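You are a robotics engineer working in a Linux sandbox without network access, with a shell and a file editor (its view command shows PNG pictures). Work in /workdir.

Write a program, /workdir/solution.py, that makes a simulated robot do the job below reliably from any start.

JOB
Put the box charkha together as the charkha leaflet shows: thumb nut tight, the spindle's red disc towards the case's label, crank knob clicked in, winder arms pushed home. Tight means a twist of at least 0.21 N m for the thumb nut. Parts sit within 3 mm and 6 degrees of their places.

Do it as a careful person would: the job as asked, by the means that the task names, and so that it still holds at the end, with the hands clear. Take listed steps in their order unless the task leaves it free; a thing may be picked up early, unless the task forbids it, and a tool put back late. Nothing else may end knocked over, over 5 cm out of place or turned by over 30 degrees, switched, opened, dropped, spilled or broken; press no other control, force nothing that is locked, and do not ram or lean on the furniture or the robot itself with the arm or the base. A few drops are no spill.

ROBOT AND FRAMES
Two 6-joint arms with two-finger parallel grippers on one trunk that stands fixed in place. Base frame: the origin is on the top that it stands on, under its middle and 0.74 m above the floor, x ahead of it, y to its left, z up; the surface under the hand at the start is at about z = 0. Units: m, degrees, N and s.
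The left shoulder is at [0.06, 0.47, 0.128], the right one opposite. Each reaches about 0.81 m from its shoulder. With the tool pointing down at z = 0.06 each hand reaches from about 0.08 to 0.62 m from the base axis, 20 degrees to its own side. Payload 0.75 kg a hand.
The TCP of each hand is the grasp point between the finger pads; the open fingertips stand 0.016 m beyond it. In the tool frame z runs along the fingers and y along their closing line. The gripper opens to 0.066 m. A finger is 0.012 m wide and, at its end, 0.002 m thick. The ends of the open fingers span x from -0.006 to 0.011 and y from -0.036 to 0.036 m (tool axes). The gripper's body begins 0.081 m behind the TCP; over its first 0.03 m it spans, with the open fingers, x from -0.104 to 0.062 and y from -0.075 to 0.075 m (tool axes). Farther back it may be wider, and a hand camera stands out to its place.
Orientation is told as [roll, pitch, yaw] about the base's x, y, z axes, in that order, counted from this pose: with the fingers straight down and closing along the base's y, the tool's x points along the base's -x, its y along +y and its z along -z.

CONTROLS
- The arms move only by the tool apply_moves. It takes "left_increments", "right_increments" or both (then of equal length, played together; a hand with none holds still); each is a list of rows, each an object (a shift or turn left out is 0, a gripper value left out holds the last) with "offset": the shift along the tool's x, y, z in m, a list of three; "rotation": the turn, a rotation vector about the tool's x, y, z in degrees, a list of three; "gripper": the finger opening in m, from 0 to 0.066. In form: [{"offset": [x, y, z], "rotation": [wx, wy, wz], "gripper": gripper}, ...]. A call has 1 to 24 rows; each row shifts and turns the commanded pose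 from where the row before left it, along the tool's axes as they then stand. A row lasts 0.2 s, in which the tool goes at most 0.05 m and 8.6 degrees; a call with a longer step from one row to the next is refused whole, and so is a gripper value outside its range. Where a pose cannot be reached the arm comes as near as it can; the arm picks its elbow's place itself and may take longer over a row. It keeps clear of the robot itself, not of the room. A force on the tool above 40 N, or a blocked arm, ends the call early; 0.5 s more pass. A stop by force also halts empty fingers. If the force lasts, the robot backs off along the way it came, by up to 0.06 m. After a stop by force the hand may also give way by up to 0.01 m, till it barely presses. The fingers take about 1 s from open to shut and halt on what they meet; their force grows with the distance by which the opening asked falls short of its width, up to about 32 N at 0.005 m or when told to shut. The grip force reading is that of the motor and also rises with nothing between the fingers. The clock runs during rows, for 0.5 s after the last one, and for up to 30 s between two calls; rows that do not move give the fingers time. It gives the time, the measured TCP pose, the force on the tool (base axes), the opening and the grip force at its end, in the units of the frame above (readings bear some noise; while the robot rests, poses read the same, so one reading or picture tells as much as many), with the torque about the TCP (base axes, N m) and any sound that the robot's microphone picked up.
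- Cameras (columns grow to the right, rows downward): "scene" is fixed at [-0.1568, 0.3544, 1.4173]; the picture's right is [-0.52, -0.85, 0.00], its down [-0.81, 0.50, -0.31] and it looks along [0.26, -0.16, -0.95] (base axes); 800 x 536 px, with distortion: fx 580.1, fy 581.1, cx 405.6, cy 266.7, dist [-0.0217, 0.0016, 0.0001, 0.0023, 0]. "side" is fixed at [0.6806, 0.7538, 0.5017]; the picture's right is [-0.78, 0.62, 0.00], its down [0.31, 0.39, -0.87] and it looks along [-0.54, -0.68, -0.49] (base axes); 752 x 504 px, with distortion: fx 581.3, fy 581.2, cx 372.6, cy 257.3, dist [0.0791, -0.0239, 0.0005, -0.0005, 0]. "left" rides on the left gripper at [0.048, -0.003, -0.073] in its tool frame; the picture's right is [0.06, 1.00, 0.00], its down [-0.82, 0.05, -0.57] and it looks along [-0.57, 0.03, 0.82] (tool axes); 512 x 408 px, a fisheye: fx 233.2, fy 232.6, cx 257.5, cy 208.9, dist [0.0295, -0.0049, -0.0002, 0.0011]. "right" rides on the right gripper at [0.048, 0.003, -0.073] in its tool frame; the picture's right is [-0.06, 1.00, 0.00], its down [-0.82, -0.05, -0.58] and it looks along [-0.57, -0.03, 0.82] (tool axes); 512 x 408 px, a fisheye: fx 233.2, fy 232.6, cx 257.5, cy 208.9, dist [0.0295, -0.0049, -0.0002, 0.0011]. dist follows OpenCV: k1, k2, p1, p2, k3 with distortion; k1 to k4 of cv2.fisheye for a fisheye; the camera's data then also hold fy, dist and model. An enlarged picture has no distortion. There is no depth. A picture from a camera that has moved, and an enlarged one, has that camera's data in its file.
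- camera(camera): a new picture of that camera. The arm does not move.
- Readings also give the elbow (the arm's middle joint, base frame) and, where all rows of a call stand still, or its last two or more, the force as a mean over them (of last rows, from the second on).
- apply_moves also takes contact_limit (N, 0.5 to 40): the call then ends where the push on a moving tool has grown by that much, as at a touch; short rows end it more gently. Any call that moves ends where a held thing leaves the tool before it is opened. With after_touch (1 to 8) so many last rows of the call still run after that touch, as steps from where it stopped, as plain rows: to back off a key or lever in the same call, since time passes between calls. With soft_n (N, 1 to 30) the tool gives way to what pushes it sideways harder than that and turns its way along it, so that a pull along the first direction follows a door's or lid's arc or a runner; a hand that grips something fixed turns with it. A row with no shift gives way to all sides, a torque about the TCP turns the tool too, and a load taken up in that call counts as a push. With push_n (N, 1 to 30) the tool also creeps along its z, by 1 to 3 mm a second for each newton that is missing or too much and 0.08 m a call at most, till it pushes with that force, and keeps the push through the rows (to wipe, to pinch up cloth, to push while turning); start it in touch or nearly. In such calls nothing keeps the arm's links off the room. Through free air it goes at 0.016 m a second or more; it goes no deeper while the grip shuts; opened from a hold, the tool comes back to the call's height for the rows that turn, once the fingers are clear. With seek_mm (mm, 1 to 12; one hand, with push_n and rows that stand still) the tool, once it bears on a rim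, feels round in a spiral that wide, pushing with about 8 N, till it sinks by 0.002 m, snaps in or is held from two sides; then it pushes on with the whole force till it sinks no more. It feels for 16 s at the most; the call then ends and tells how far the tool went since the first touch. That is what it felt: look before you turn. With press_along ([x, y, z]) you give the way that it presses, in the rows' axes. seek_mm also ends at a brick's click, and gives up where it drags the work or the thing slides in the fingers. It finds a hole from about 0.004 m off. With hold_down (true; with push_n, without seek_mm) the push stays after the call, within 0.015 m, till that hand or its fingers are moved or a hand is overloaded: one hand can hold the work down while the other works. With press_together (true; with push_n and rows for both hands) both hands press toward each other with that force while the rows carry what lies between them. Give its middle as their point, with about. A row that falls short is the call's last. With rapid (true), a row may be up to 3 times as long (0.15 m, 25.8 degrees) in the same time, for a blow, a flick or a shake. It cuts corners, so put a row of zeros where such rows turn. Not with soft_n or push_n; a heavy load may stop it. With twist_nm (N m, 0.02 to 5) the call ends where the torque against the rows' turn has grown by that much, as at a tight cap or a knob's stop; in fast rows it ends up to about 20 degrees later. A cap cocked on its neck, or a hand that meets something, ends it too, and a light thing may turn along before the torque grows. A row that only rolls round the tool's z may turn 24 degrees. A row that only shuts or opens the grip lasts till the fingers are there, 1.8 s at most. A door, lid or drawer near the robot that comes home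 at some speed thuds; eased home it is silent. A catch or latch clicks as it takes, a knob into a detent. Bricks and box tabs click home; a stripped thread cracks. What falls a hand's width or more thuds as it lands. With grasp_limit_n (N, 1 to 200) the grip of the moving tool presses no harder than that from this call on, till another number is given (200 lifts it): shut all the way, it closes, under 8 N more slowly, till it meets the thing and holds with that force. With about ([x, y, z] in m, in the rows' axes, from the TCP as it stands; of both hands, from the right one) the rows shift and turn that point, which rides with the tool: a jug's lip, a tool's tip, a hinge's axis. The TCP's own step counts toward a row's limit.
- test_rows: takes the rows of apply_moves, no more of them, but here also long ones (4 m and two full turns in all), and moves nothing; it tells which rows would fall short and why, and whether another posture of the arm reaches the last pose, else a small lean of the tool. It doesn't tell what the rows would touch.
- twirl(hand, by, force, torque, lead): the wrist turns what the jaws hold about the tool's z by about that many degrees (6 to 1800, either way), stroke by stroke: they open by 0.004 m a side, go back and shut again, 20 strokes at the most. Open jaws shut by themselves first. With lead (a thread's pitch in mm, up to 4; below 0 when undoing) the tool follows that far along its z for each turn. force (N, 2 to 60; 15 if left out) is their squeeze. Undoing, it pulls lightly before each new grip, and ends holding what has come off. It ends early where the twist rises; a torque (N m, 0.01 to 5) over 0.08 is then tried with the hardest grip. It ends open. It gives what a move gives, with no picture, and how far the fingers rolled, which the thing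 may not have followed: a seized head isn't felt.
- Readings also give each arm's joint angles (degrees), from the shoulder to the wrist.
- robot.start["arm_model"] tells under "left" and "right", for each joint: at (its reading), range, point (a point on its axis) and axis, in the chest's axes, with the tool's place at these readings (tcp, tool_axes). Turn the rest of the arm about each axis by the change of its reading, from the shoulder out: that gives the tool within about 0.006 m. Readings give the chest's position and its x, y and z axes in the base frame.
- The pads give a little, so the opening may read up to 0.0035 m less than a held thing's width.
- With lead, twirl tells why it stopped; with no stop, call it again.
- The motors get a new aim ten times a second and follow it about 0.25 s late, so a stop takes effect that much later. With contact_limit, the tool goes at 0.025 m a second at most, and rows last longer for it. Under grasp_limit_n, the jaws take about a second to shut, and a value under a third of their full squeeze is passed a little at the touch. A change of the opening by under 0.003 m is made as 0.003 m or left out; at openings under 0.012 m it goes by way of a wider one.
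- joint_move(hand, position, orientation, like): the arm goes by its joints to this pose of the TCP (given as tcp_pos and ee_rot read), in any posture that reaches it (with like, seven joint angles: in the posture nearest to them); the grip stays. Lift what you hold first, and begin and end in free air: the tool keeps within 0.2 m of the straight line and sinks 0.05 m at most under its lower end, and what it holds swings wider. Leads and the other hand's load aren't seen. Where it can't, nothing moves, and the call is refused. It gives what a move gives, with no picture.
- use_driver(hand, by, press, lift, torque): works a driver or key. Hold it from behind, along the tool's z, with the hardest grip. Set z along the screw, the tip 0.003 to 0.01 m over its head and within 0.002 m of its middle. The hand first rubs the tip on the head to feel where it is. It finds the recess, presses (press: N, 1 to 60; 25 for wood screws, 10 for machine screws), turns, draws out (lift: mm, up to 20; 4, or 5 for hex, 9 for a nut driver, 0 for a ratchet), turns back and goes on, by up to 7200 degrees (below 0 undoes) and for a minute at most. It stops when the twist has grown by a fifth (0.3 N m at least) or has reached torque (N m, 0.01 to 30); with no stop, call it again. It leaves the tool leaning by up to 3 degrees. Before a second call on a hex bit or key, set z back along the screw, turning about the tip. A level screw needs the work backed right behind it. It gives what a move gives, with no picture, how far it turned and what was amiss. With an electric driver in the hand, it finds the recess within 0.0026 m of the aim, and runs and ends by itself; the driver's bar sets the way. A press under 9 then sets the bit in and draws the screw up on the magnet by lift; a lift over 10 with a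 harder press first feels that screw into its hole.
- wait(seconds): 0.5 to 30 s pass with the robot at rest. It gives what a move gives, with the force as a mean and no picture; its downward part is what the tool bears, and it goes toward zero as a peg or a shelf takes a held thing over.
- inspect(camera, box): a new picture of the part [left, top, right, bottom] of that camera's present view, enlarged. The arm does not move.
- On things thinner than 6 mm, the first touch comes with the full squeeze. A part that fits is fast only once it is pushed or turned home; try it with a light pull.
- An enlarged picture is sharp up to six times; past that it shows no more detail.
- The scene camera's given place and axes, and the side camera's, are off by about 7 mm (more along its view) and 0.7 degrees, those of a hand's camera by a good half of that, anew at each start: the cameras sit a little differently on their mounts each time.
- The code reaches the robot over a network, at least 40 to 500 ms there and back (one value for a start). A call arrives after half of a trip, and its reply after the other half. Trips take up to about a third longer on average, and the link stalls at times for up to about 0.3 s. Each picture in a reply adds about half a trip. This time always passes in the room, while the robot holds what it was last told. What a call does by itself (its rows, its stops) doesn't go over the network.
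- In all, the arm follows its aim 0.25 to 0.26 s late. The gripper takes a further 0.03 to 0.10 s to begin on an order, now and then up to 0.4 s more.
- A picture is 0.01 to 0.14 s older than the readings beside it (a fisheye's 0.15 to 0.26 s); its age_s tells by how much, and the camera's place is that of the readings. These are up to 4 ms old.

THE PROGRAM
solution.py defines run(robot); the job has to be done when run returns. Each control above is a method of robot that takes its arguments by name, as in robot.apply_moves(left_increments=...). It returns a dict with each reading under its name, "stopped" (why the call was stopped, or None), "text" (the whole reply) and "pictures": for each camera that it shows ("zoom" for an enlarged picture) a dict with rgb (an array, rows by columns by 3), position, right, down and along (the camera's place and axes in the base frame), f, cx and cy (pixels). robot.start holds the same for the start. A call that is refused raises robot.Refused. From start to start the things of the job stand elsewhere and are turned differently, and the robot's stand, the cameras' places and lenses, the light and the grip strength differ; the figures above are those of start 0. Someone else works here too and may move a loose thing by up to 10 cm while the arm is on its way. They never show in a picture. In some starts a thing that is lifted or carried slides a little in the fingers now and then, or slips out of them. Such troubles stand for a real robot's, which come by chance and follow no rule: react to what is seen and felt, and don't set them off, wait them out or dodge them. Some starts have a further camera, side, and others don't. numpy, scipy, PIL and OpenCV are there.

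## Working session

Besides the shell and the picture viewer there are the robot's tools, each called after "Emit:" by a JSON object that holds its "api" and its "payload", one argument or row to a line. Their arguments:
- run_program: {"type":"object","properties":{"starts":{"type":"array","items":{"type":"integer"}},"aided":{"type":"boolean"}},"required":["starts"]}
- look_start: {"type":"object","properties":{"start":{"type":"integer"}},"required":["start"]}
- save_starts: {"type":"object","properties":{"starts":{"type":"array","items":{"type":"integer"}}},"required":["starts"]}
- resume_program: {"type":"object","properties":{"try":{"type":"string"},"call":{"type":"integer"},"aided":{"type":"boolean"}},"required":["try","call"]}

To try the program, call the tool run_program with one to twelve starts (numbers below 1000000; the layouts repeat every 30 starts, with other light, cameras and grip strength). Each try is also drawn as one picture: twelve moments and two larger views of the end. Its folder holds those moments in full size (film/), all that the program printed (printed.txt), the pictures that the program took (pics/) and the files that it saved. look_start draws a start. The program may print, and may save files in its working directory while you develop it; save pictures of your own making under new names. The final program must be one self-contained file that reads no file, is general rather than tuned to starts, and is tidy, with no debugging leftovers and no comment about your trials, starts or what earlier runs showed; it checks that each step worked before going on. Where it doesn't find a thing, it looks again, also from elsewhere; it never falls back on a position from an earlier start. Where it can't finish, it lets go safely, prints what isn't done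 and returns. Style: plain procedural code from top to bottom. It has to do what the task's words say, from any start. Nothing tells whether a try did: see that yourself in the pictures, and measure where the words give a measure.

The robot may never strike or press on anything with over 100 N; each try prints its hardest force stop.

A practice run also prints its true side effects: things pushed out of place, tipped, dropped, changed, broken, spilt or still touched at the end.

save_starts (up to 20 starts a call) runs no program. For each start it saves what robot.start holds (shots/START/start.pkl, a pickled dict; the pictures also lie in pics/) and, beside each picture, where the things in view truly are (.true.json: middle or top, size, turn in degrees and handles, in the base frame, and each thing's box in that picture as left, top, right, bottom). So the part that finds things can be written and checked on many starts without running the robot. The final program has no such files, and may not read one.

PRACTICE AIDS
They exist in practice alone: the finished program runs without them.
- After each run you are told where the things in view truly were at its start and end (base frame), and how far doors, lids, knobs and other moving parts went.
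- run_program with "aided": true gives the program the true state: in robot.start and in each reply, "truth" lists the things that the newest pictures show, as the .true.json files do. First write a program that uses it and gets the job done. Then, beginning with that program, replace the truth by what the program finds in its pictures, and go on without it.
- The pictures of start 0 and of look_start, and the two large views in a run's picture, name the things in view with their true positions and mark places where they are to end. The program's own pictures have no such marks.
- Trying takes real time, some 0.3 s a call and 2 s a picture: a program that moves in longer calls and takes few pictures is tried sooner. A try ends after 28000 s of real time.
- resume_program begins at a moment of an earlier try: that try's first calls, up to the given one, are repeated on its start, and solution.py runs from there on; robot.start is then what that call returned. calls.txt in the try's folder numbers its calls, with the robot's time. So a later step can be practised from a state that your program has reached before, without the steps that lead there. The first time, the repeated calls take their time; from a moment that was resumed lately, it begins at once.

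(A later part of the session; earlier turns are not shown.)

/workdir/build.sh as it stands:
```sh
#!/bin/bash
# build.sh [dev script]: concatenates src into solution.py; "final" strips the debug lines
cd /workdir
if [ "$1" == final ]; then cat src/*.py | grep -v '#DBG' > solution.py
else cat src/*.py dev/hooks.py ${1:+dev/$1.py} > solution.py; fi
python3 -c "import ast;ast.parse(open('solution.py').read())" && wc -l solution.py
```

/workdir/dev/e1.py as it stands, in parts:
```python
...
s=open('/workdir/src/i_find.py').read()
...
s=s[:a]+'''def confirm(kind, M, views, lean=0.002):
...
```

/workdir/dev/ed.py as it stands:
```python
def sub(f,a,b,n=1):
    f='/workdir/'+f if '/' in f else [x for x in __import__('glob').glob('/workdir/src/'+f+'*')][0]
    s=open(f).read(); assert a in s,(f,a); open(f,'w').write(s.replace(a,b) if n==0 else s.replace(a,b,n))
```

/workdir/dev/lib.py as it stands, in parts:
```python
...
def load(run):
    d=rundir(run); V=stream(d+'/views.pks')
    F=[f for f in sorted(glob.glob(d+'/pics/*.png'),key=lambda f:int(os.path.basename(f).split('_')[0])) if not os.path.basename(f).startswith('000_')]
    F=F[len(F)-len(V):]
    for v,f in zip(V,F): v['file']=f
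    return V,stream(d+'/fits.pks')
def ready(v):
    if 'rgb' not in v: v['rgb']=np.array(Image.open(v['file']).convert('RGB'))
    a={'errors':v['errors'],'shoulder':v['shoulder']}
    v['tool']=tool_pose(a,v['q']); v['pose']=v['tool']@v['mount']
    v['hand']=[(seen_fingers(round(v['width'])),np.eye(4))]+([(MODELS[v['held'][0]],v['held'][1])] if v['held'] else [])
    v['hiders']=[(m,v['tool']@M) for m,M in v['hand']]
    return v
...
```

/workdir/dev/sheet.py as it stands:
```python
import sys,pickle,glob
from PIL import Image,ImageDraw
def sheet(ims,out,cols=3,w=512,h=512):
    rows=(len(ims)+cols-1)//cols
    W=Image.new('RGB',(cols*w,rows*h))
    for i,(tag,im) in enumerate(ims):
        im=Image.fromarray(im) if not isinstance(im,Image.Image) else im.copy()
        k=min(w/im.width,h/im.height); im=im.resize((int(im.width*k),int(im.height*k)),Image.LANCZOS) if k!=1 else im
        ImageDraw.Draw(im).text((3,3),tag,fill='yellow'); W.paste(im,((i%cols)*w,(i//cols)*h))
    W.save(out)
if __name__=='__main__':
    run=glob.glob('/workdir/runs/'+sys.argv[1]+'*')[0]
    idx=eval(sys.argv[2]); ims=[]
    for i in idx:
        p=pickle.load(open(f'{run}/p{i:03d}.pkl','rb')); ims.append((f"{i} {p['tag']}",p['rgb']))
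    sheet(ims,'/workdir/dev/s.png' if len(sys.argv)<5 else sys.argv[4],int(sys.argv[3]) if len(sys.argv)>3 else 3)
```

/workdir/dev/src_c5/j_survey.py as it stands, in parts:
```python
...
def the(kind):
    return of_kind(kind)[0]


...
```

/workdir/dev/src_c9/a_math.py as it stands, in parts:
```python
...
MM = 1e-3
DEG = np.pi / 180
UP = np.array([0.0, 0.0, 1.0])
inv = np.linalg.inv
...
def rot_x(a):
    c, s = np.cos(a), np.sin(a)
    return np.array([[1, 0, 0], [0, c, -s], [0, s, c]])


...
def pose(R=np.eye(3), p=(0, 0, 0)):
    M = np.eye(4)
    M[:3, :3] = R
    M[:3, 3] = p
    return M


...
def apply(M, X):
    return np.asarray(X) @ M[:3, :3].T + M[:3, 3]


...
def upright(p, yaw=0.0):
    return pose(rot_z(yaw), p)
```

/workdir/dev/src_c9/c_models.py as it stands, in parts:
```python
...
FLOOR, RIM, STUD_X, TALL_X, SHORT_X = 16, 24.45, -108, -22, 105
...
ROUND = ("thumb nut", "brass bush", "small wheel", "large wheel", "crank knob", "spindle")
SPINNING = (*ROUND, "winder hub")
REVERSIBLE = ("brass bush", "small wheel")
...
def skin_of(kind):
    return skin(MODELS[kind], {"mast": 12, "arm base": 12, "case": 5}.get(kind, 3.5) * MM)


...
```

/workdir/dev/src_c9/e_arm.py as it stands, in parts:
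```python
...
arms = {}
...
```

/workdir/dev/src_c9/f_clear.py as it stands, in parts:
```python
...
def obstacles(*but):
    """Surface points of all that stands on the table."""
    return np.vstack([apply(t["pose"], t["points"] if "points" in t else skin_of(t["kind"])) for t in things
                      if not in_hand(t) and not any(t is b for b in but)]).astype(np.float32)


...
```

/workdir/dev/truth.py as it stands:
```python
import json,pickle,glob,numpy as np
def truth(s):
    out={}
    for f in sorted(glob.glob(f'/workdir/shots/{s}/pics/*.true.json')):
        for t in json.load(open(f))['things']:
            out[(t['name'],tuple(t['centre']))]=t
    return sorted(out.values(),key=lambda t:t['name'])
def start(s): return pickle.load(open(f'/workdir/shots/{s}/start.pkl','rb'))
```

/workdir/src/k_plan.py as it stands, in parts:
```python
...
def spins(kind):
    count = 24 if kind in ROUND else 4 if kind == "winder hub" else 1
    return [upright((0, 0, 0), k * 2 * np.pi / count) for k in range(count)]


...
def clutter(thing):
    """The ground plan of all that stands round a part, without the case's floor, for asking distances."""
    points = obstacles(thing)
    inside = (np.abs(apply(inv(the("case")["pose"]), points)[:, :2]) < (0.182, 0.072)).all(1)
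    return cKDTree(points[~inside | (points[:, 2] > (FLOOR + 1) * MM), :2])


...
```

```bash
cd /workdir; cat src/i_find.py | sed -n 1,250p
```

```text
# ---------------------------------------------------------------- finding things on the cloth

HIDDEN, BARE, PALE, OTHER = range(4)
CELL = 4 * MM
GRID = np.stack(np.meshgrid(np.arange(-0.16, 0.84, CELL), np.arange(-0.72, 0.8, CELL), 0, indexing="ij"), -1)[:, :, 0]


def shades(view):
    """Brightness, warmth and greenness of each pixel."""
    g = np.log(cv2.GaussianBlur(view["rgb"], (0, 0), 0.7).astype(np.float32) + 8)
    return np.stack([g.mean(2), g[..., 0] - g[..., 2], g[..., 1] - (g[..., 0] + g[..., 2]) / 2], 2)


def learn_cloth(arm, views):
    """The cloth is the bluest large surface that the camera sees past the fingers."""
    seen = np.vstack([shades(v)[:170:4, 100:412:4].reshape(-1, 3) for v in views])
    arm["cloth"] = np.median(seen[seen[:, 1] < np.percentile(seen[:, 1], 15) + 0.1], 0)


def grown(mask, by):
    return cv2.dilate(mask.astype(np.uint8), cv2.getStructuringElement(cv2.MORPH_ELLIPSE, (2 * by + 1,) * 2)) > 0


def render(scene, view):
    """The distance to these solids, and their colour, at each pixel of a fisheye picture."""
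    rays = arms[view["arm"]]["rays"][::2, ::2]
    return [a.reshape(*rays.shape[:2], *a.shape[1:]).repeat(2, 0).repeat(2, 1)
            for a in cast(scene, view["pose"][:3, 3], rays.reshape(-1, 3) @ view["pose"][:3, :3].T)]


def surfaces(view):
    """What each pixel shows: bare cloth, something pale, something else, or nothing that can be told."""
    if "surfaces" not in view:
        shade = shades(view) - arms[view["arm"]]["cloth"]
        bright, warm, green = shade.transpose(2, 0, 1)
        like = (np.abs(warm) < 0.08) & (np.abs(green) < 0.05) & (np.abs(bright) < 0.5)
        bright -= np.median(bright[like]) if like.sum() > 3000 else 0
        out = np.where((bright > 0.2) & (warm < 0.45), PALE, OTHER).astype(np.uint8)
        out[(bright < -0.4) & (warm < 0.46)] = HIDDEN
        out[(warm + 0.3 * np.maximum(bright, 0) < 0.21) & (bright < 0.36) & (bright > -1.1) & (np.abs(green) < 0.07)] = BARE
        view["blind"] = grown(render(view["hiders"], view)[0] < 9, 5)
        view["blind"] |= ~in_picture(view, np.indices(out.shape)[::-1].transpose(1, 2, 0), 2)
        view["surfaces"], view["shade"] = np.where(view["blind"], HIDDEN, out).astype(np.uint8), shade
    return view["surfaces"]


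def table_votes(views):
    """For each kind of surface and each cell of the table, in how many views it is seen there."""
    votes = np.zeros((4, *GRID.shape[:2]), np.float32)
    for view in views:
        u = pixels(view, apply(inv(view["pose"]), GRID)).astype(np.float32)
        seen = cv2.remap(surfaces(view), u[..., 0], u[..., 1], cv2.INTER_NEAREST)
        away = norm(GRID - view["pose"][:3, 3], axis=2) / view["pose"][2, 3]
        votes += (seen == np.arange(4)[:, None, None]) * np.clip(3 - 1.4 * away, 0, 1)
    return votes


def guess_case(views):
    """Where a patch of the case's size and wood lies in a border of cloth."""
    votes = table_votes(views)
    wood = (votes[OTHER] - votes[BARE] - votes[PALE]) / (votes[1:].sum(0) + 0.5)
    cloth = votes[BARE] / (votes[1:].sum(0) + 0.5)
    offsets = np.indices((131, 131)).transpose(1, 2, 0) * CELL - 65 * CELL
    best = (-9, None)
    for yaw in np.arange(0, np.pi, 5 * DEG):
        beyond = (np.abs(offsets @ rot_z(yaw)[:2, :2]) - (0.19, 0.08)).max(2)
        inside, border = np.float32(beyond < 0), np.float32((beyond > 0.01) & (beyond < 0.035))
        score = cv2.filter2D(wood, -1, inside / inside.sum()) + cv2.filter2D(cloth, -1, border / border.sum())
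        best = max(best, (score.max(), upright(GRID.reshape(-1, 3)[score.argmax()], yaw)), key=lambda b: b[0])
    return best[1] if best[0] > 0.9 else None


def map_strangers(views):
    """Points on what stands on the table besides the known things: low clutter, and leaflets that slope up."""
    votes = table_votes(views)
    seen = votes[1:].sum(0)
    known = np.zeros(seen.shape, bool)
    for thing in things:
        if thing["kind"] != "strangers":
            cells = np.round((apply(thing["pose"], skin_of(thing["kind"])) - GRID[0, 0]) / CELL).astype(int)
            known[tuple(np.clip(cells[:, :2], 0, np.array(known.shape) - 1).T)] = True
    taken = (votes[BARE] < 0.15 * seen + 0.3) & ~grown(known, 3)
    taken = grown(~grown(~taken, 1), 1)
    ahead = np.r_[np.zeros(24), np.ones(25)][:, None] / 25
    paper = cv2.filter2D(np.float32(votes[PALE] >= 0.4 * seen), -1, ahead) > 0.3
    foot = (cv2.filter2D(np.float32(taken), -1, ahead) > 0.95) & paper & (GRID[..., 0] > 0.4)
    rise = 1.4 * CELL * np.cumsum(np.maximum.accumulate(foot, 0), 0)
    height = np.maximum(np.minimum(rise, 0.28), taken * np.where(seen > 0.3, 0.022, 0.06))
    height = cv2.dilate(height, np.ones((2, 2)))[::2, ::2]
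    base = cv2.erode(height, np.ones((3, 3)))
    return np.vstack([(GRID[::2, ::2] + (height - drop)[..., None] * UP)[height - drop > base * (drop > 0)]
                      for drop in np.arange(0, 0.28, 0.012)])


def solids(*but):
    return [(MODELS[t["kind"]], t["pose"]) for t in things
            if t["kind"] in MODELS and not in_hand(t) and not any(t is b for b in but)]


def loose(kind, M, shifts, turns):
    """The spread of a part that may be shifted along the base's axes and turned about them at its middle."""
    R = M[:3, :3].T
    return np.block([[R * shifts, np.cross(middle_of(kind), R.T).T * turns], [0 * R, R * turns]])


def backdrop(view, odd):
    """The broad odd patches that run out of the picture: the floor past the table's edge, or a leaflet."""
    rim = ~in_picture(view, np.indices(odd.shape)[::-1].transpose(1, 2, 0), 6)
    _, labels, boxes, _ = cv2.connectedComponentsWithStats(np.uint8(grown(~grown(~odd, 10), 10)))
    return grown(np.isin(labels, [k for k in np.unique(labels[rim]) if k and boxes[k, 4] > 6000]), 2) & odd


def odd_pixels(view, anywhere):
    """The pixels that are not what should be there, those that known things hide, and those that tell nothing."""
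    kinds = surfaces(view)
    depth, colour = render(solids(), view)
    known = grown(depth < 9, 3)
    odd, hidden, dark = (kinds >= PALE) & ~known, view["blind"] | known, kinds == HIDDEN
    if not anywhere:
        return odd, hidden, dark
    dark |= backdrop(view, odd)
    odd &= ~dark
    for wood in (TEAK, BEECH):
        inside = ~grown(np.abs(colour[..., 0] / colour[..., 2] - wood[0] / wood[2]) > 0.01, 2) & ~view["blind"] & ~dark
        if inside.any():
            _, warm, green = np.abs(view["shade"] - np.median(view["shade"][inside], 0)).transpose(2, 0, 1)
            odd |= inside & ((green > 0.07) | (warm > 0.3))
            hidden &= ~inside
    return odd, hidden, dark


def blobs_in(view, anywhere):
    """The patches of a picture that are not cloth and no known thing, each with the pixels round it."""
    odd, hidden, dark = odd_pixels(view, anywhere)
    bridged = odd | grown(odd, 3) & hidden & anywhere
    count, labels, boxes, _ = cv2.connectedComponentsWithStats(np.uint8(bridged))
    rays, found = arms[view["arm"]]["rays"], []
    for k in range(1, count):
        x, y, w, h, area = boxes[k]
        pad = max(w, h) // 2 + 3
        step = 1 + (max(w, h) + 2 * pad) // 60
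        part = np.s_[max(0, y - pad):y + h + pad, max(0, x - pad):x + w + pad]
        mask, told = (labels[part] == k) & odd[part], ~(hidden | dark)[part][::step, ::step]
        if 45 < area < 30000 and mask[::step, ::step][told].sum() > 20:
            blob = {"view": view, "rays": rays[part][::step, ::step][told] @ view["pose"][:3, :3].T,
                    "mask": mask[::step, ::step][told], "cut": hidden[part][grown(mask, 1) & ~mask].mean(),
                    "shade": np.median(view["shade"][part][mask], 0)}
            blob["middle"] = unit(blob["rays"][blob["mask"]].mean(0))
            if blob["cut"] < 0.5 and blob["middle"][2] < -0.55:
                found.append(blob)
    return found


def floor_under(blob):
    """The height of what a blob is seen against."""
    eye, rays = blob["view"]["pose"][:3, 3], blob["rays"][blob["mask"]]
    return np.percentile(np.maximum(0, eye[2] + rays[:, 2] * np.minimum(cast(solids(), eye, rays)[0], 9)), 25)


def match_shape(blob, kind, stance, floor):
    """The pose, in one stance, whose silhouette is most like the blob, and how much they overlap."""
    eye, rays, mask = blob["view"]["pose"][:3, 3], blob["rays"], blob["mask"]
    height = floor + apply(stance, middle_of(kind))[2]

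    def on_plane(ray):
        return (eye + ray * (height - eye[2]) / ray[2]) * (1, 1, 0)

    best = (0, None)
    for yaw in np.arange(1 if kind in ROUND and abs(stance[2, 2]) > 0.999 else 24) * 15 * DEG:
        M = upright(on_plane(blob["middle"]) + floor * UP, yaw) @ stance
        hit = cast([(MODELS[kind], M)], eye, rays)[0] < 9
        if not 0.35 < hit.sum() / mask.sum() < 2:
            break
        M = shift(*on_plane(blob["middle"]) - on_plane(rays[hit].mean(0))) @ M
        hit = cast([(MODELS[kind], M)], eye, rays)[0] < 9
        best = max(best, ((hit & mask).sum() / (hit | mask).sum(), M), key=lambda b: b[0])
    return best


def colour_fits(kind, shade):
    bright, warm, green = shade
    if kind == "crank knob":
        return green < -0.17
    if kind == "thumb nut":
        return warm < 0.55 and bright > -0.1
    if kind == "winder hub":
        return green < -0.03 and bright < 0.15
    return green > -0.03 if kind in ("spindle holder", "winder arm", "small wheel", "large wheel", "brass bush") else True


def best_views(views, kind, M, count=3):
    """The views in which a part at M is nearest and least hidden."""
    ranked = []
    for view in views:
        u = pixels(view, apply(inv(view["pose"]) @ M, skin_of(kind)[::9]))
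        inside = in_picture(view, u)
        surfaces(view)
        share = (~view["blind"][tuple(u[inside].astype(int).T[::-1])]).sum() / len(u)
        if share > 0.6:
            ranked.append((norm(view["pose"][:3, 3] - M[:3, 3]) / share ** 2, len(ranked), view))
    return [view for _, _, view in sorted(ranked)[:count]]


def confirm(kind, M, views, lean=0.002):
    """Fit a guess to the edges in the best views; it may lean by so much. Returns the mean score and pose."""
    others = solids()
    for turn, share in ((8 * DEG, 1), (2 * DEG, 0.3)):
        spread = loose(kind, M, np.array([2.5, 2.5, 0.2 + 40 * lean * share]) * MM, np.r_[[lean * share] * 2, turn])
        fits = [fit(MODELS[kind], M, [view], spread, others) for view in best_views(views, kind, M)]
        if not fits:
            return 0, M
        scores = np.array([f[1] for f in fits])
        M = M @ twist(np.average([untwist(inv(M) @ f[0]) for f in fits], 0, scores ** 4 + 1e-9))
    return scores.mean(), M


def explain(blob, options, views, count, lean):
    """The (score, kind, pose) of those few of the options (kind, stance) that look most like the blob."""
    floor, found = floor_under(blob), []
    guesses = [(*match_shape(blob, kind, stance, floor), kind) for kind, stance in options if colour_fits(kind, blob["shade"])]
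    lean = max(lean, 3 * DEG * (floor > MM))
    for overlap, M, kind in sorted((g for g in guesses if g[0] > 0.52), key=lambda g: -g[0])[:count]:
        score, M = confirm(kind, M, views, lean)
        if kind not in SPINNING or abs(M[2, 2]) < 0.9:
            score, M = max((score, M), confirm(kind, end_for_end(kind, M), views, lean), key=lambda f: f[0])
        found.append((score * min(1, overlap + 0.2) * (1 - 0.3 * blob["cut"]), kind, M))
    return found


def find_parts(views, kinds, anywhere=False):
    """All that looks like one of these kinds and is not known yet, as (score, kind, pose), the best first."""
    blobs = sorted((b for v in views for b in blobs_in(v, anywhere)), key=lambda b: b["middle"][2] + 2 * b["cut"])
    found = []
    for blob in blobs:
        eye = blob["view"]["pose"][:3, 3]
        sure = [(MODELS[kind], M) for score, kind, M in found if score > 0.66]
        if (cast(sure, eye, blob["rays"][blob["mask"]])[0] < 9).mean() > 0.3:
            continue
        flat = explain(blob, [(kind, M) for kind in kinds for M in stances(kind)[:None if anywhere else 1]], views, 3, 0.002)
        found += flat
        if anywhere and all(f[0] < 0.78 for f in flat):
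            place = eye - blob["middle"] * eye[2] / blob["middle"][2]
            near = [kind for kind in kinds if kind in last_seen and norm((last_seen[kind] - place)[:2]) < 0.2]
            leaning = explain(blob, [(kind, M) for kind in near for M in slants(kind)], views, 6, 8 * DEG)
            found += [(score - 0.05, kind, M) for score, kind, M in leaning]
    found.sort(key=lambda f: -f[0])
    centres = [apply(M, middle_of(kind)) for _, kind, M in found]
    return [f for k, f in enumerate(found) if f[0] > SURE and all(norm(c - centres[k]) > 0.02 for c in centres[:k])]
```

```bash
cd /workdir; cat src/c_models.py | sed -n 1,165p; ls runs/034_start71/pics | sed -n 50,62p
```

```text
# ---------------------------------------------------------------- the kit and the gripper

CLOTH, HOLE, BLACK = (95, 115, 135), (45, 32, 22), (62, 60, 60)
TEAK, BEECH, MAPLE, ROSEWOOD, RED = (170, 115, 78), (225, 178, 112), (238, 200, 135), (105, 64, 58), (215, 40, 45)
# A fourth value marks a metal: it mirrors what is round it, so its edges may show any step in tone.
STEEL, BRASS = (170, 158, 145, 1), (205, 165, 60, 1)
ALUMINIUM, MIRROR = (190, 188, 182, 1), (150, 160, 170, 1)

FLOOR, RIM, STUD_X, TALL_X, SHORT_X = 16, 24.45, -108, -22, 105
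STUD_TOP, TALL_TOP, SHORT_TOP = 42.3, 85.6, 66.2
HOLDER_HOLE, NOTCH_X, CRANK_X, DISC_TOP, SOCKET_Z = 22, -26, 48, 11.2, 31.5


def bore(r, z, x=0.0):
    return opening(circle(r, z, x, 0, 16), UP, HOLE)


def case_fittings():
    pins = [lathe([(2.8, FLOOR), (2.8, top - 2), (1.9, top)], STEEL, x, 0, 12)
            for x, top in ((STUD_X, STUD_TOP), (TALL_X, TALL_TOP), (SHORT_X, SHORT_TOP))]
    return join(*pins, *[box(-166, -126.4, y - 3.1, y + 3.1, FLOOR, 20.8, ROSEWOOD) for y in (-32.9, 32.9)])


def case_model():
    outer, inner = (-190.1, 190.1, -80, 80), (-183.2, 183.2, -73.15, 73.15)
    rims = loft([rect(*outer, 0), rect(*outer, RIM), rect(*inner, RIM + 1e-4), rect(*inner, FLOOR)], TEAK)
    boards = [box(*outer, 0, FLOOR, TEAK)]
    boards += [box(*outer[:2], inner[k], outer[k], 0, RIM, TEAK) for k in (2, 3)]
    boards += [box(inner[k], outer[k], *outer[2:], 0, RIM, TEAK) for k in (0, 1)]
    return join({"edges": rims["edges"][4:16], "cells": []}, *map(bulk, boards), case_fittings())


def holder_model():
    pieces = [box(-38, 38, -29, 29, 0, 11.7, BEECH), bore(3.55, 11.7, HOLDER_HOLE)]
    for s in (1, -1):
        pieces.append(box(NOTCH_X - 10.9, NOTCH_X + 10.9, 21.05 * s, 29 * s, 11.7, 33.8, BEECH))
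        pieces += [loft([rect(NOTCH_X + k * gap, NOTCH_X + k * 10.9, 21.05 * s, 29 * s, z)
                         for gap, z in ((2.1, 33.8), (2.1, 39.7), (5.9, 45.9))], BEECH) for k in (1, -1)]
    return join(*pieces)


def wheel_model(r, low, high, top):
    return join(lathe([(r, low), (r, high)], BEECH, n=56), lathe([(15, high + 0.7), (15, top - 0.7)], BEECH),
                bulk(lathe([(15, 0), (15, top - 1), (14, top)], BEECH)), bore(3.25, top))


def hub_model():
    socket = opening([(25, y, SOCKET_Z + z) for y, z in ((-6.3, -6.1), (6.3, -6.1), (6.3, 6.1), (-6.3, 6.1))],
                     (1, 0, 0), (15, 10, 10))
    return join(box(-25, 25, -25, 25, 20, 42, ROSEWOOD), lathe([(15, 0), (15, 20)], ROSEWOOD),
                *[placed(socket, upright((0, 0, 0), k * np.pi / 2)) for k in range(4)])


def winder_arm_model():
    bar = loft([[(x, -w, 6 - w), (x, w, 6 - w), (x, w, 6 + w), (x, -w, 6 + w)]
                for x, w in ((-44.1, 4.35), (-40, 6.08), (44.1, 6.08))], MAPLE)
    return join(bar, lathe([(4.45, 12.08), (2.45, 27.7), (4.8, 36), (3.05, 39.1)], MAPLE, 37.1, 0, 12))


MODELS = {
    "case": case_model(),
    "spindle holder": holder_model(),
    "thumb nut": join(opening(circle(13.85, 17), UP, ALUMINIUM), bore(3.28, 17.05),
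                      bulk(lathe([(13.85, 5), (13.85, 16.9)], MIRROR)), bulk(lathe([(7, 0), (7, 5)], MIRROR))),
    "spindle": join(lathe([(1.45, -42), (1.45, 80), (0.8, 82)], STEEL, n=8), lathe([(10.65, 36.1), (10.65, 38.1)], RED),
                    lathe([(5.5, -19), (6.75, -17.5), (6.75, -4), (4.95, 0), (6.75, 4), (6.75, 17.5), (5.5, 19)],
                          BLACK, n=16)),
    "brass bush": join(lathe([(8.4, 0), (8.98, 0.6), (8.98, 11.5), (8.4, 12.1)], BRASS), bore(3.28, 12.1)),
    "small wheel": wheel_model(44, 15.85, 24.2, 40),
    "large wheel": wheel_model(66, 1, DISC_TOP, 32),
    "crank knob": join(lathe([(1.7, 0), (2.87, 1.9), (2.87, 10)], STEEL, n=12),
                       lathe([(7.9, 10), (7.9, 13.1), (6.45, 17), (8.93, 26.1), (8.85, 36.8), (5, 41)], RED, n=20)),
    "winder hub": hub_model(),
    "winder arm": winder_arm_model(),
    "spindle rest": join(box(-32, 32, -18, 18, 0, 7.3, TEAK),
                         *[box(21 * s, 29 * s, 2.2 * k, 10 * k, 7.3, 24.8, TEAK) for s in (1, -1) for k in (1, -1)]),
    "knob block": join(box(-30, 30, -20, 20, 0, 20, TEAK), bore(3.5, 20)),
    "mast": lathe([(50, 0), (50, 45), (28, 65), (28, 400)], BLACK, n=12),
    "arm base": lathe([(103, 0), (103, 15), (78, 30), (78, 160)], BLACK, n=16),
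}
CRANK_HOLE = join(bulk(MODELS["large wheel"]), bore(3.2, DISC_TOP, CRANK_X))
ON_REST = pose(rot_y(np.pi / 2), (0, 0, 21.3 * MM))
ROUND = ("thumb nut", "brass bush", "small wheel", "large wheel", "crank knob", "spindle")
SPINNING = (*ROUND, "winder hub")
REVERSIBLE = ("brass bush", "small wheel")


@lru_cache(None)
def skin_of(kind):
    return skin(MODELS[kind], {"mast": 12, "arm base": 12, "case": 5}.get(kind, 3.5) * MM)


@lru_cache(None)
def middle_of(kind):
    return skin_of(kind).mean(0) * ((0, 0, 1) if kind in ROUND else 1)


def alike(kind, a, b):
    """Whether a part stands in the same way with either of these directions of its own frame up."""
    if kind in REVERSIBLE:
        return abs(abs(a[2]) - abs(b[2])) < 0.1
    return abs(a[2] - b[2]) < 0.1 if kind in SPINNING else a @ b > 0.96


def end_for_end(kind, M):
    return about(apply(M, middle_of(kind)) if kind == "crank knob" else M[:3, 3], rot_z(np.pi)) @ M


@lru_cache(None)
def details_of(kind):
    """A model's short edges alone: they tell its ends apart."""
    edges = MODELS[kind]["edges"]
    return dict(MODELS[kind], edges=edges[norm(edges[:, 1] - edges[:, 0], axis=1) < 30 * MM])


@lru_cache(None)
def stances(kind):
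    """The poses in which a part can lie on a flat top, its middle over the origin; the usual one first."""
    planes = ConvexHull(np.vstack([c["corners"] for c in MODELS[kind]["cells"]])).equations
    down, height = planes[:, :3], -(planes[:, :3] @ middle_of(kind) + planes[:, 3])
    steady = (height / np.maximum(down @ down.T, 1e-9)).min(1) > height - 1e-6
    upright_first = down[:, 2] < -0.999 if kind not in ("crank knob", "spindle") else 0
    found = []
    for k in np.argsort(height - upright_first):
        if steady[k] and height[k] < 2.4 * height.min() and not any(alike(kind, -down[k], M[2, :3]) for M in found):
            R = turn_onto(down[k], -UP) if down[k, 2] < 0.999 else rot_x(np.pi)
            found.append(pose(R, UP * height[k] - R @ middle_of(kind)))
    return found


@lru_cache(None)
def slants(kind):
    """The same for a part that leans on something, at all slants."""
    tilts = np.arange(8, 180, 10) * DEG if kind in ROUND else np.arccos(np.linspace(0.99, -0.99, 120))
    turns = [rot_y(tilt) @ rot_z(2.4 * k) for k, tilt in enumerate(tilts)]
    return [pose(R, -R @ middle_of(kind) * (1, 1, 0) - lowest(MODELS[kind], pose(R)) * UP) for R in turns]


def finger(side, g):
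    return loft([rect(-20.3, 17.8, side * (g / 2 + 5.1), side * (g / 2 + 25.2), -35),
                 rect(-1.9, 8, side * g / 2, side * (g / 2 + 1.5), 15.9)], BLACK)


@lru_cache(64)
def seen_fingers(g):
    """The fingers at an opening of g mm as the hand camera sees them, in the tool's frame."""
    return join(*[dict(finger(s, g), edges=finger(s, g)["edges"][4:]) for s in (1, -1)],
                *[bulk(box(-30, 28, s * (g / 2 + 5), s * (g / 2 + 70), -68, -27, BLACK)) for s in (1, -1)])


@lru_cache(64)
def gripper(g):
    """The room that the hand takes at an opening of g mm, with some to spare round its body."""
    return join(*[finger(s, g) for s in (1, -1)],
                *[box(-26, 24, s * (g / 2 + 4), s * (g / 2 + 44), -81, -30, BLACK) for s in (1, -1)],
                box(-110, 67, -80, 80, -150, -76, BLACK), box(28, 68, -22, 22, -81, -66, BLACK),
                box(-40, 40, -40, 40, -240, -150, BLACK))


199_left.png
200_zoom.json
200_zoom.png
247_left.json
247_left.png
248_zoom.json
248_zoom.png
252_zoom.json
252_zoom.png
276_left.json
276_left.png
277_zoom.json
277_zoom.png
```

```bash
cd /workdir; python3 - <<'E'
import sys; sys.path.insert(0,'dev')
from ed import sub
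sub('c_','''    tilts = np.arange(8, 180, 10) * DEG if kind in ROUND else np.arccos(np.linspace(0.99, -0.99, 120))
''','''    tilts = np.arange(8, 90 if kind in REVERSIBLE else 180, 10) * DEG
    tilts = tilts if kind in ROUND else np.arccos(np.linspace(0.99, -0.99, 120))
''')
sub('k_','''def spins(kind):
    count = 24 if kind in ROUND else 4 if kind == "winder hub" else 1
    return [upright((0, 0, 0), k * 2 * np.pi / count) for k in range(count)]''','''def spins(kind, M):
    """The turns of a part at M that leave it looking the same."""
    count = 24 if kind in ROUND else 4 if kind == "winder hub" else 1
    turns = [upright((0, 0, 0), k * 2 * np.pi / count) for k in range(count)]
    if kind in REVERSIBLE and M[2, 2] < 0.9:
        turns += [pose(rot_x(np.pi), UP * skin_of(kind)[:, 2].max()) @ S for S in turns]
    return turns''')
sub('k_','for s in spots for S in spins(kind)]','for s in spots for S in spins(kind, s["pose"])]')
sub('l_','''    for flips in range(1 if kind in SPINNING and abs(M[2, 2]) > 0.9 or "seat" in thing else 3):''','''    for flips in range(1 if kind in SPINNING and abs(M[2, 2]) > 0.9 or kind in REVERSIBLE or "seat" in thing else 3):''')
sub('i_','''            found += [(score - 0.05, kind, M) for score, kind, M in leaning]''','''            found += [(score - 0.05, kind, M) for score, kind, M in leaning if room_round(kind, M, clutter()) < 5 * MM]''')
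sub('k_','''def clutter(thing):
    """The ground plan of all that stands round a part, without the case's floor, for asking distances."""
    points = obstacles(thing)
    inside = (np.abs(apply(inv(the("case")["pose"]), points)[:, :2]) < (0.182, 0.072)).all(1)
    return cKDTree(points[~inside | (points[:, 2] > (FLOOR + 1) * MM), :2])


''','')
sub('k_','''if others.query(apply(M, skin_of(kind)[::7])[:, :2])[0].min() > 8 * MM]''','''if room_round(kind, M, others) > 8 * MM]''')
sub('f_','''def gap_to(model''','''def clutter(*but):
    """The ground plan of the same, without the case's floor, for asking distances."""
    points = obstacles(*but)
    inside = (np.abs(apply(inv(the("case")["pose"]), points)[:, :2]) < (0.182, 0.072)).all(1)
    return cKDTree(points[~inside | (points[:, 2] > (FLOOR + 1) * MM), :2])


def room_round(kind, M, others):
    return others.query(apply(M, skin_of(kind)[::5])[:, :2])[0].min()


def gap_to(model''')
E
grep -n "spins(" src/*.py dev/*.py | cut -c1-120; cat dev/t_hunt.py; cat src/j_survey.py
```

```text
src/k_plan.py:56:def spins(kind, M):
src/k_plan.py:113:               for s in spots for S in spins(kind, s["pose"])]
# t_hunt.py RUN "[pics]" kind : run the finder on recorded views
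from lib import *
def scene(run,ns,drop=None):
    V,F=load(run); arms.clear(); things.clear()
    for v in V[:28]:
        if v.get('model')=='fisheye' and v['arm'] not in arms: arms[v['arm']]={'name':v['arm'],'rays':pixel_rays(ready(v)),'held':None}
    for n,a in arms.items(): learn_cloth(a,[ready(v) for v in V[:24] if v['arm']==n and v.get('model')=='fisheye' and v['pose' if 0 else 'width']>60][-8:])
    vs=[ready(V[n]) for n in ns]
    for k,P,f in vs[0]['things']:
        if k!=drop: add_thing(k,P)
    return vs
if __name__=='__main__':
    vs=scene(sys.argv[1],eval(sys.argv[2]),sys.argv[3]); ims=[]
    for v in vs:
        odd,hid,dark=odd_pixels(v,True); im=v['rgb'].copy(); im[hid]//=2; im[odd]=im[odd]//2+np.uint8([0,127,0]); ims.append((str(v['n']),im))
        print(v['n'],len(blobs_in(v,True)))
    t=time.time(); last_seen[sys.argv[3]]=vs[0]['pose'][:3,3]+vs[0]['pose'][:3,2]*.2
    if len(sys.argv)>4:
        for sc,k,M in find_parts(vs,[sys.argv[3]],True): print('%.2f'%sc,M[:3,3]*1000,'%.0f'%(tilt_of(M)/DEG),'low %.1f'%(lowest(MODELS[k],M)/MM)); ims+=[('f',draw(v,[(MODELS[k],M)])) for v in vs[:3]]*(len(ims)<4)
    print(time.time()-t)
    sheet(ims,'s.png',min(3,len(ims)),640,510)
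# ---------------------------------------------------------------- the first look round

KIT = {"spindle holder": 1, "thumb nut": 1, "spindle": 1, "brass bush": 2, "small wheel": 1, "large wheel": 1,
       "crank knob": 1, "winder hub": 1, "winder arm": 4, "spindle rest": 1, "knob block": 1}


def missing_kinds():
    return [kind for kind, count in KIT.items() if len(of_kind(kind)) < count]


def adopt(found, least):
    """Take the best finds for the parts of the kit that are not known yet."""
    for score, kind, M in found:
        middle = apply(M, middle_of(kind))
        doubt = 0.08 * sum(norm(middle - p) < 0.015 for p in false_alarms)
        doubt += 0.12 * (norm((middle - last_seen[kind])[:2]) > 0.25) if kind in last_seen else 0.2 * (middle[0] < -0.03)
        if score > least + doubt and kind in missing_kinds():
            note("found", kind, score, M[:3, 3], tilt_of(M) / DEG)  #DBG
            add_thing(kind, M)
            strangers = the("strangers")
            apart = cKDTree(apply(M, skin_of(kind))[:, :2]).query(strangers["points"][:, :2])[0]
            strangers["points"] = strangers["points"][(apart > 25 * MM) | (strangers["points"][:, 2] > 0.07)]


def recognise(views, least, anywhere=False):
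    """Add the missing parts that these views show. The spindle may lie on its rest either way round."""
    adopt(find_parts(views, missing_kinds(), anywhere), least)
    for M in [rest["pose"] for rest in of_kind("spindle rest") if not of_kind("spindle")]:
        score, M = max((confirm("spindle", M @ pose(rot_z(a)) @ ON_REST, views) for a in (0, np.pi)), key=lambda f: f[0])
        adopt([(score, "spindle", M)], SURE)


def look_at_fingers(arm):
    """Calibrate the camera's mount against whatever lies below, moving on if the fingers do not stand out."""
    for x, y in ((0.22, 0.25), (0.3, 0.15), (0.3, 0.35)):
        travel(arm, pose(DOWN, (x, y * np.sign(arm["shoulder"][1]), 0.2)))
        views = []
        for g in (20, OPEN):
            set_fingers(arm, g)
            tips = np.array([(0, s * (g / 2 + 12), z) for s in (1, -1) for z in (-10, 16)]) * MM
            views += [take_picture(arm), take_picture(arm, apply(tool_pose(arm), tips))]
        if fit_mount(arm, views) > 0.5:
            return
    raise Trouble("the %s camera does not show the fingers clearly" % arm["name"])


def sweep(arm, spots, distance, yaws=(0,)):
    views = [look_at(arm, np.array([x, y, 0]), distance, yaws=yaws) for x, y in spots]
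    return [view for view in views if view]


def calibrate(case, views, doubts):
    for doubt in doubts:
        for arm in arms.values():
            arm["sightings"] = []
        for view in views:
            sight_case(aimed(view), case, doubt)
        calibrate_both(case)
    for view in views:
        aimed(view)


def survey():
    """Look the table over with both hands: find the case, calibrate by it, then find the parts."""
    things.clear()
    false_alarms.clear()
    add_thing("mast", np.eye(4))
    for arm in arms.values():
        add_thing("arm base", shift(*arm["shoulder"][:2], 0))
    strangers = add_thing("strangers", np.eye(4), points=map_strangers([]))
    views, across = [], (0.04, 0.2, 0.36, 0.52)
    for arm, (out, back) in ((arms["right"], (-0.3, -0.08)), (arms["left"], (0.4, 0.16))):
        look_at_fingers(arm)
        seen = sweep(arm, [(x, out) for x in across] + [(x, back) for x in across[::-1]], 0.33)
        learn_cloth(arm, seen)
        views += seen
    M = guess_case(views)
    if M is None:
        views += sweep(arms["left"], [(x, y) for y in (0.28, 0.04) for x in (0.15, 0.35)], 0.36)
        M = guess_case(views)
    if M is None:
        raise Trouble("the case is not to be seen")
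    case = add_thing("case", M)
    calibrate(case, views, (5, 1.5))
    for arm in (arms["left"], arms["right"]):
        spot = case["pose"][:2, 3] + (0, 0.07 * np.sign(arm["shoulder"][1]))
        for yaw in (-90, 90):
            views += sweep(arm, [spot], 0.25, (yaw, 0.7 * yaw))
    calibrate(case, views, (2,))
    case["pose"] = max((case["pose"], case["pose"] @ upright((0, 0, 0), np.pi)), key=lambda M: sum(
        fit(case_fittings(), M, [view], about_camera(view, M, MM, 0.2 * DEG), [(bulk(MODELS["case"]), M)])[1]
        for view in best_views(views, "case", M, 8)))
    calibrate(case, views, (0.8,))
    note("case", case["pose"][:2, 3], heading(case["pose"][:, 0]) / DEG, *[np.r_[a["errors"][:6] / DEG, a["errors"][6:] / MM] for a in arms.values()])  #DBG
    for least in (0.68, 0.56):
        recognise(views, least)
    strangers["points"] = map_strangers(views)
    return views




def look_down(spot, distance, **more):
    """A picture of a spot from above, by whichever free hand gets there, in a list."""
    for arm in nearest_arms(spot):
        if not arm["held"]:
            arm["opening"] = OPEN
            view = look_at(arm, spot, distance, **more)
            if view:
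                return [view]
    return []


def find_case_again():
    case = the("case")
    views = [view for y in (-0.1, 0.1) for view in look_down(case["pose"][:3, 3] + (0, y, 0), 0.34)]
    guess = guess_case(views)
    starts = [case["pose"]] if guess is None else [case["pose"], guess, guess @ upright((0, 0, 0), np.pi)]
    fits = [fit(MODELS["case"], M, views, loose("case", M, np.array([6, 6, 1]) * MM, np.array([0.1, 0.1, 2]) * DEG))
            for M in starts if M[:3, 0] @ case["pose"][:3, 0] > 0]
    M, score, _ = max(fits, key=lambda f: f[1])
    note("case again", [f[1] for f in fits], M[:3, 3] - case["pose"][:3, 3])  #DBG
    if score < SURE - 0.1:
        raise Trouble("the case is not to be seen")
    relocate(case, M)
    case["doubted"] = False


def hunt(kind):
    """Look for a missing part: where it was last, then round there, then over the whole table."""
    hint = last_seen.get(kind, the("case")["pose"][:3, 3]) * (1, 1, 0)
    rounds = [[hint + (0, y, 0) for y in (-0.04, 0.04)], hint + circle(110, 0, n=4) * MM]
    rounds += [[np.array([x, y, 0]) for x in (0.06, 0.22, 0.38, 0.54)] for y in sorted(
        (-0.42, -0.24, -0.06, 0.12, 0.3, 0.48, 0.62), key=lambda y: abs(y - hint[1]))]
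    views = []
    for rest in of_kind("spindle rest") if kind == "spindle" else ():
        forget(rest)
    for spots in rounds:
        views = views[-4:] + [view for spot in spots for view in look_down(spot, 0.26)]
        recognise(views, 0.6, anywhere=True)
        if kind not in missing_kinds():
            return
    raise Trouble("the %s is not to be found" % kind)
```

```bash
cd /workdir; ./build.sh x_full; cd dev; python3 t_hunt.py 034_start71 "[52,53]" "brass bush" go; ls -t /workdir/pics /workdir/dev | head -3; grep -n "def sheet" -A3 lib.py | head
```

```text
2581 solution.py
/workdir/dev:
x_tmp.py
src_c9Traceback (most recent call last):
  File "/workdir/dev/t_hunt.py", line 15, in <module>
    odd,hid,dark=odd_pixels(v,True); im=v['rgb'].copy(); im[hid]//=2; im[odd]=im[odd]//2+np.uint8([0,127,0]); ims.append((str(v['n']),im))
                 ~~~~~~~~~~^^^^^^^^
  File "src", line 1176, in odd_pixels
  File "src", line 1095, in surfaces
KeyError: 'right'
```

```bash
cd /workdir/dev; python3 - <<'E'
s=open('t_hunt.py').read()
s=s.replace("V,F=load(run); arms.clear()","V,F=load(__import__('os').environ.get('BASE',run)); arms.clear()")
s=s.replace("    vs=[ready(V[n]) for n in ns]","    V,F=load(run); vs=[ready(V[n]) for n in ns]")
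open('t_hunt.py','w').write(s)
E
BASE=031_start71 python3 t_hunt.py 034_start71 "[52,53]" "brass bush" go; grep -n "def sheet" -A8 lib.py | grep -i save
```

```text
52 2
53 5
0.76 [297.75 -75.04  15.85] 0 low 15.8
0.71 [ 189.09 -118.03    0.01] 0 low 0.0
2.2594211101531982
```

```bash
cd /workdir/dev; sed -n 1,60p t_drop.py | cut -c1-200
```

```text
# t_drop.py seed count "kind substrings" : plan chains for dropped parts
from t_plan import *
def assemble_before(kind):
    for k in ORDER[:ORDER.index(kind)]:
        for t in of_kind(k):
            s=free_seats(k)[0]; t.update(pose=s['pose'],seat=s,fitted=True)
def drop(seed,kinds):
    rng=np.random.default_rng(seed); s=int(rng.integers(30)); kind=kinds[rng.integers(len(kinds))]
    C=layout(s); assemble_before(kind)
    if kind not in [t['kind'] for t in things] or not all(of_kind(k) for k in ORDER[:ORDER.index(kind)]): return None
    t=of_kind(kind)[rng.integers(len(of_kind(kind)))]; st=stances(kind); k=int(rng.integers(len(st))); k=k or int(rng.integers(len(st)))
    pts=obstacles(t); goal=free_seats(kind)[0]['pose'][:3,3]
    for _ in range(200):
        f=rng.choice([0,0,rng.uniform()]); p=(t['pose'][:3,3]*(1-f)+goal*f+rng.normal(0,.025,3))*(1,1,0)
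        if (np.abs(apply(inv(C),p)[:2])<(.18,.07)).all(): p[2]=.0162
        M=upright(p,rng.uniform(0,7))@st[k]
        if gap_to(MODELS[kind],M,pts[pts[:,2]>p[2]+.001])>.001: break
    else: return None
    t['pose']=M; return s,kind,t,k
if __name__=='__main__':
  kinds=[k for k in ORDER if any(w in k for w in sys.argv[3].split(','))]
  for seed in eval(sys.argv[1]) if sys.argv[1][0]=='[' else range(int(sys.argv[1]),int(sys.argv[1])+int(sys.argv[2])):
    try: d=drop(seed,kinds)
    except IndexError: d=None
    if not d: continue
    s,kind,t,k=d; t0=time.time(); L=[]; lib.note=lambda *a:L.append(a); txt=[]; p=np.round(t['pose'][:3,3]*100)
    try:
        for n in range(5):
            arm,hold,M,stop=plan_carry(t,free_seats(kind)); a=L[-1]; txt.append('%s%.1f/%d%s'%(a[3][0],a[2],a[-1],'' if a[-3]==3 else '!%d'%a[-3]))
            if stop is None: break
            t['pose']=stop['pose']
        else: txt.append('LOOP')
    except Trouble as e: txt.append('FAIL '+str(e)[:14])
    print(seed,'L%d'%s,kind.split()[-1],'st%d'%k,p,'>'.join(txt),'%.0fs'%(time.time()-t0),flush=True)
```

```bash
cd /workdir/dev; (timeout 400 python3 t_drop.py 100 14 "bush,small" > /tmp/a.txt 2>&1 &); timeout 400 python3 t_drop.py 200 14 "holder,spindle,knob,hub,arm,nut" > /tmp/b.txt 2>&1; sleep 5; cut -c1-120 /tmp/a.txt /tmp/b.txt
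```

```text
100 L23 wheel st1 [ 38. -16.   4.] r2.5/44 3s
101 L9 wheel st1 [ 40. -23.   4.] r2.5/44 3s
102 L13 bush st1 [42. -5.  1.] r3.9/0>r3.0/52 23s
103 L16 bush st1 [ 55. -27.   1.] r2.9/52 8s
104 L21 wheel st1 [ 50. -29.   4.] r2.5/44 2s
105 L8 wheel st1 [ 48. -25.   4.] r2.5/44 2s
106 L16 wheel st0 [ 38. -28.   0.] r0.1/7 1s
107 L3 wheel st1 [ 56. -34.   4.] r2.5/45 2s
108 L0 wheel st1 [ 43. -32.   4.] r2.5/45 2s
109 L16 wheel st1 [ 42. -33.   4.] r2.5/45 2s
110 L17 wheel st1 [ 39. -22.   4.] r2.5/44 2s
111 L14 bush st1 [ 25. -13.   1.] r4.8/15!0>r3.0/52 26s
112 L5 bush st1 [30. 13.  3.] l4.2/0>l3.0/52 35s
113 L8 bush st1 [ 30. -11.   3.] r4.5/37>r0.4/0 15s
201 L8 arm st1 [35. 39.  1.] l4.6/37>l0.2/0 7s
202 L5 spindle st0 [36. 21.  2.] l1.0/4!0 1s
203 L9 hub st4 [37. 44.  1.] FAIL no hand can ta 2s
204 L22 knob st1 [ 37. -11.   4.] r6.5/52>r2.4/33 18s
205 L16 arm st1 [ 9. 22.  1.] l5.5/7!-4>l4.4/37>l0.2/0 14s
206 L16 arm st1 [12. 22.  1.] l4.8/0>l4.4/37>l0.2/0 14s
207 L3 nut st1 [ 34. -19.   2.] r2.7/37>r3.7/0>r3.9/52>l0.2/0 17s
208 L26 arm st2 [27. 35.  1.] l4.8/0>l4.4/37>l0.2/0 15s
209 L21 nut st2 [ 42. -12.   0.] r2.1/13>l0.2/0 8s
210 L8 hub st3 [51. 35.  1.] l1.2/33 2s
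211 L4 spindle st0 [31. 14.  2.] l1.0/11!0 1s
212 L0 knob st1 [45. -0.  4.] r4.3/15>r6.5/52>r2.4/33 35s
213 L5 knob st1 [53. 12.  4.] l6.6/52>l2.5/33 12s
```

```bash
cd /workdir; ./build.sh x_full; python3 dev/undefined.py
```

```text
2581 solution.py
unused {'restore'}
```

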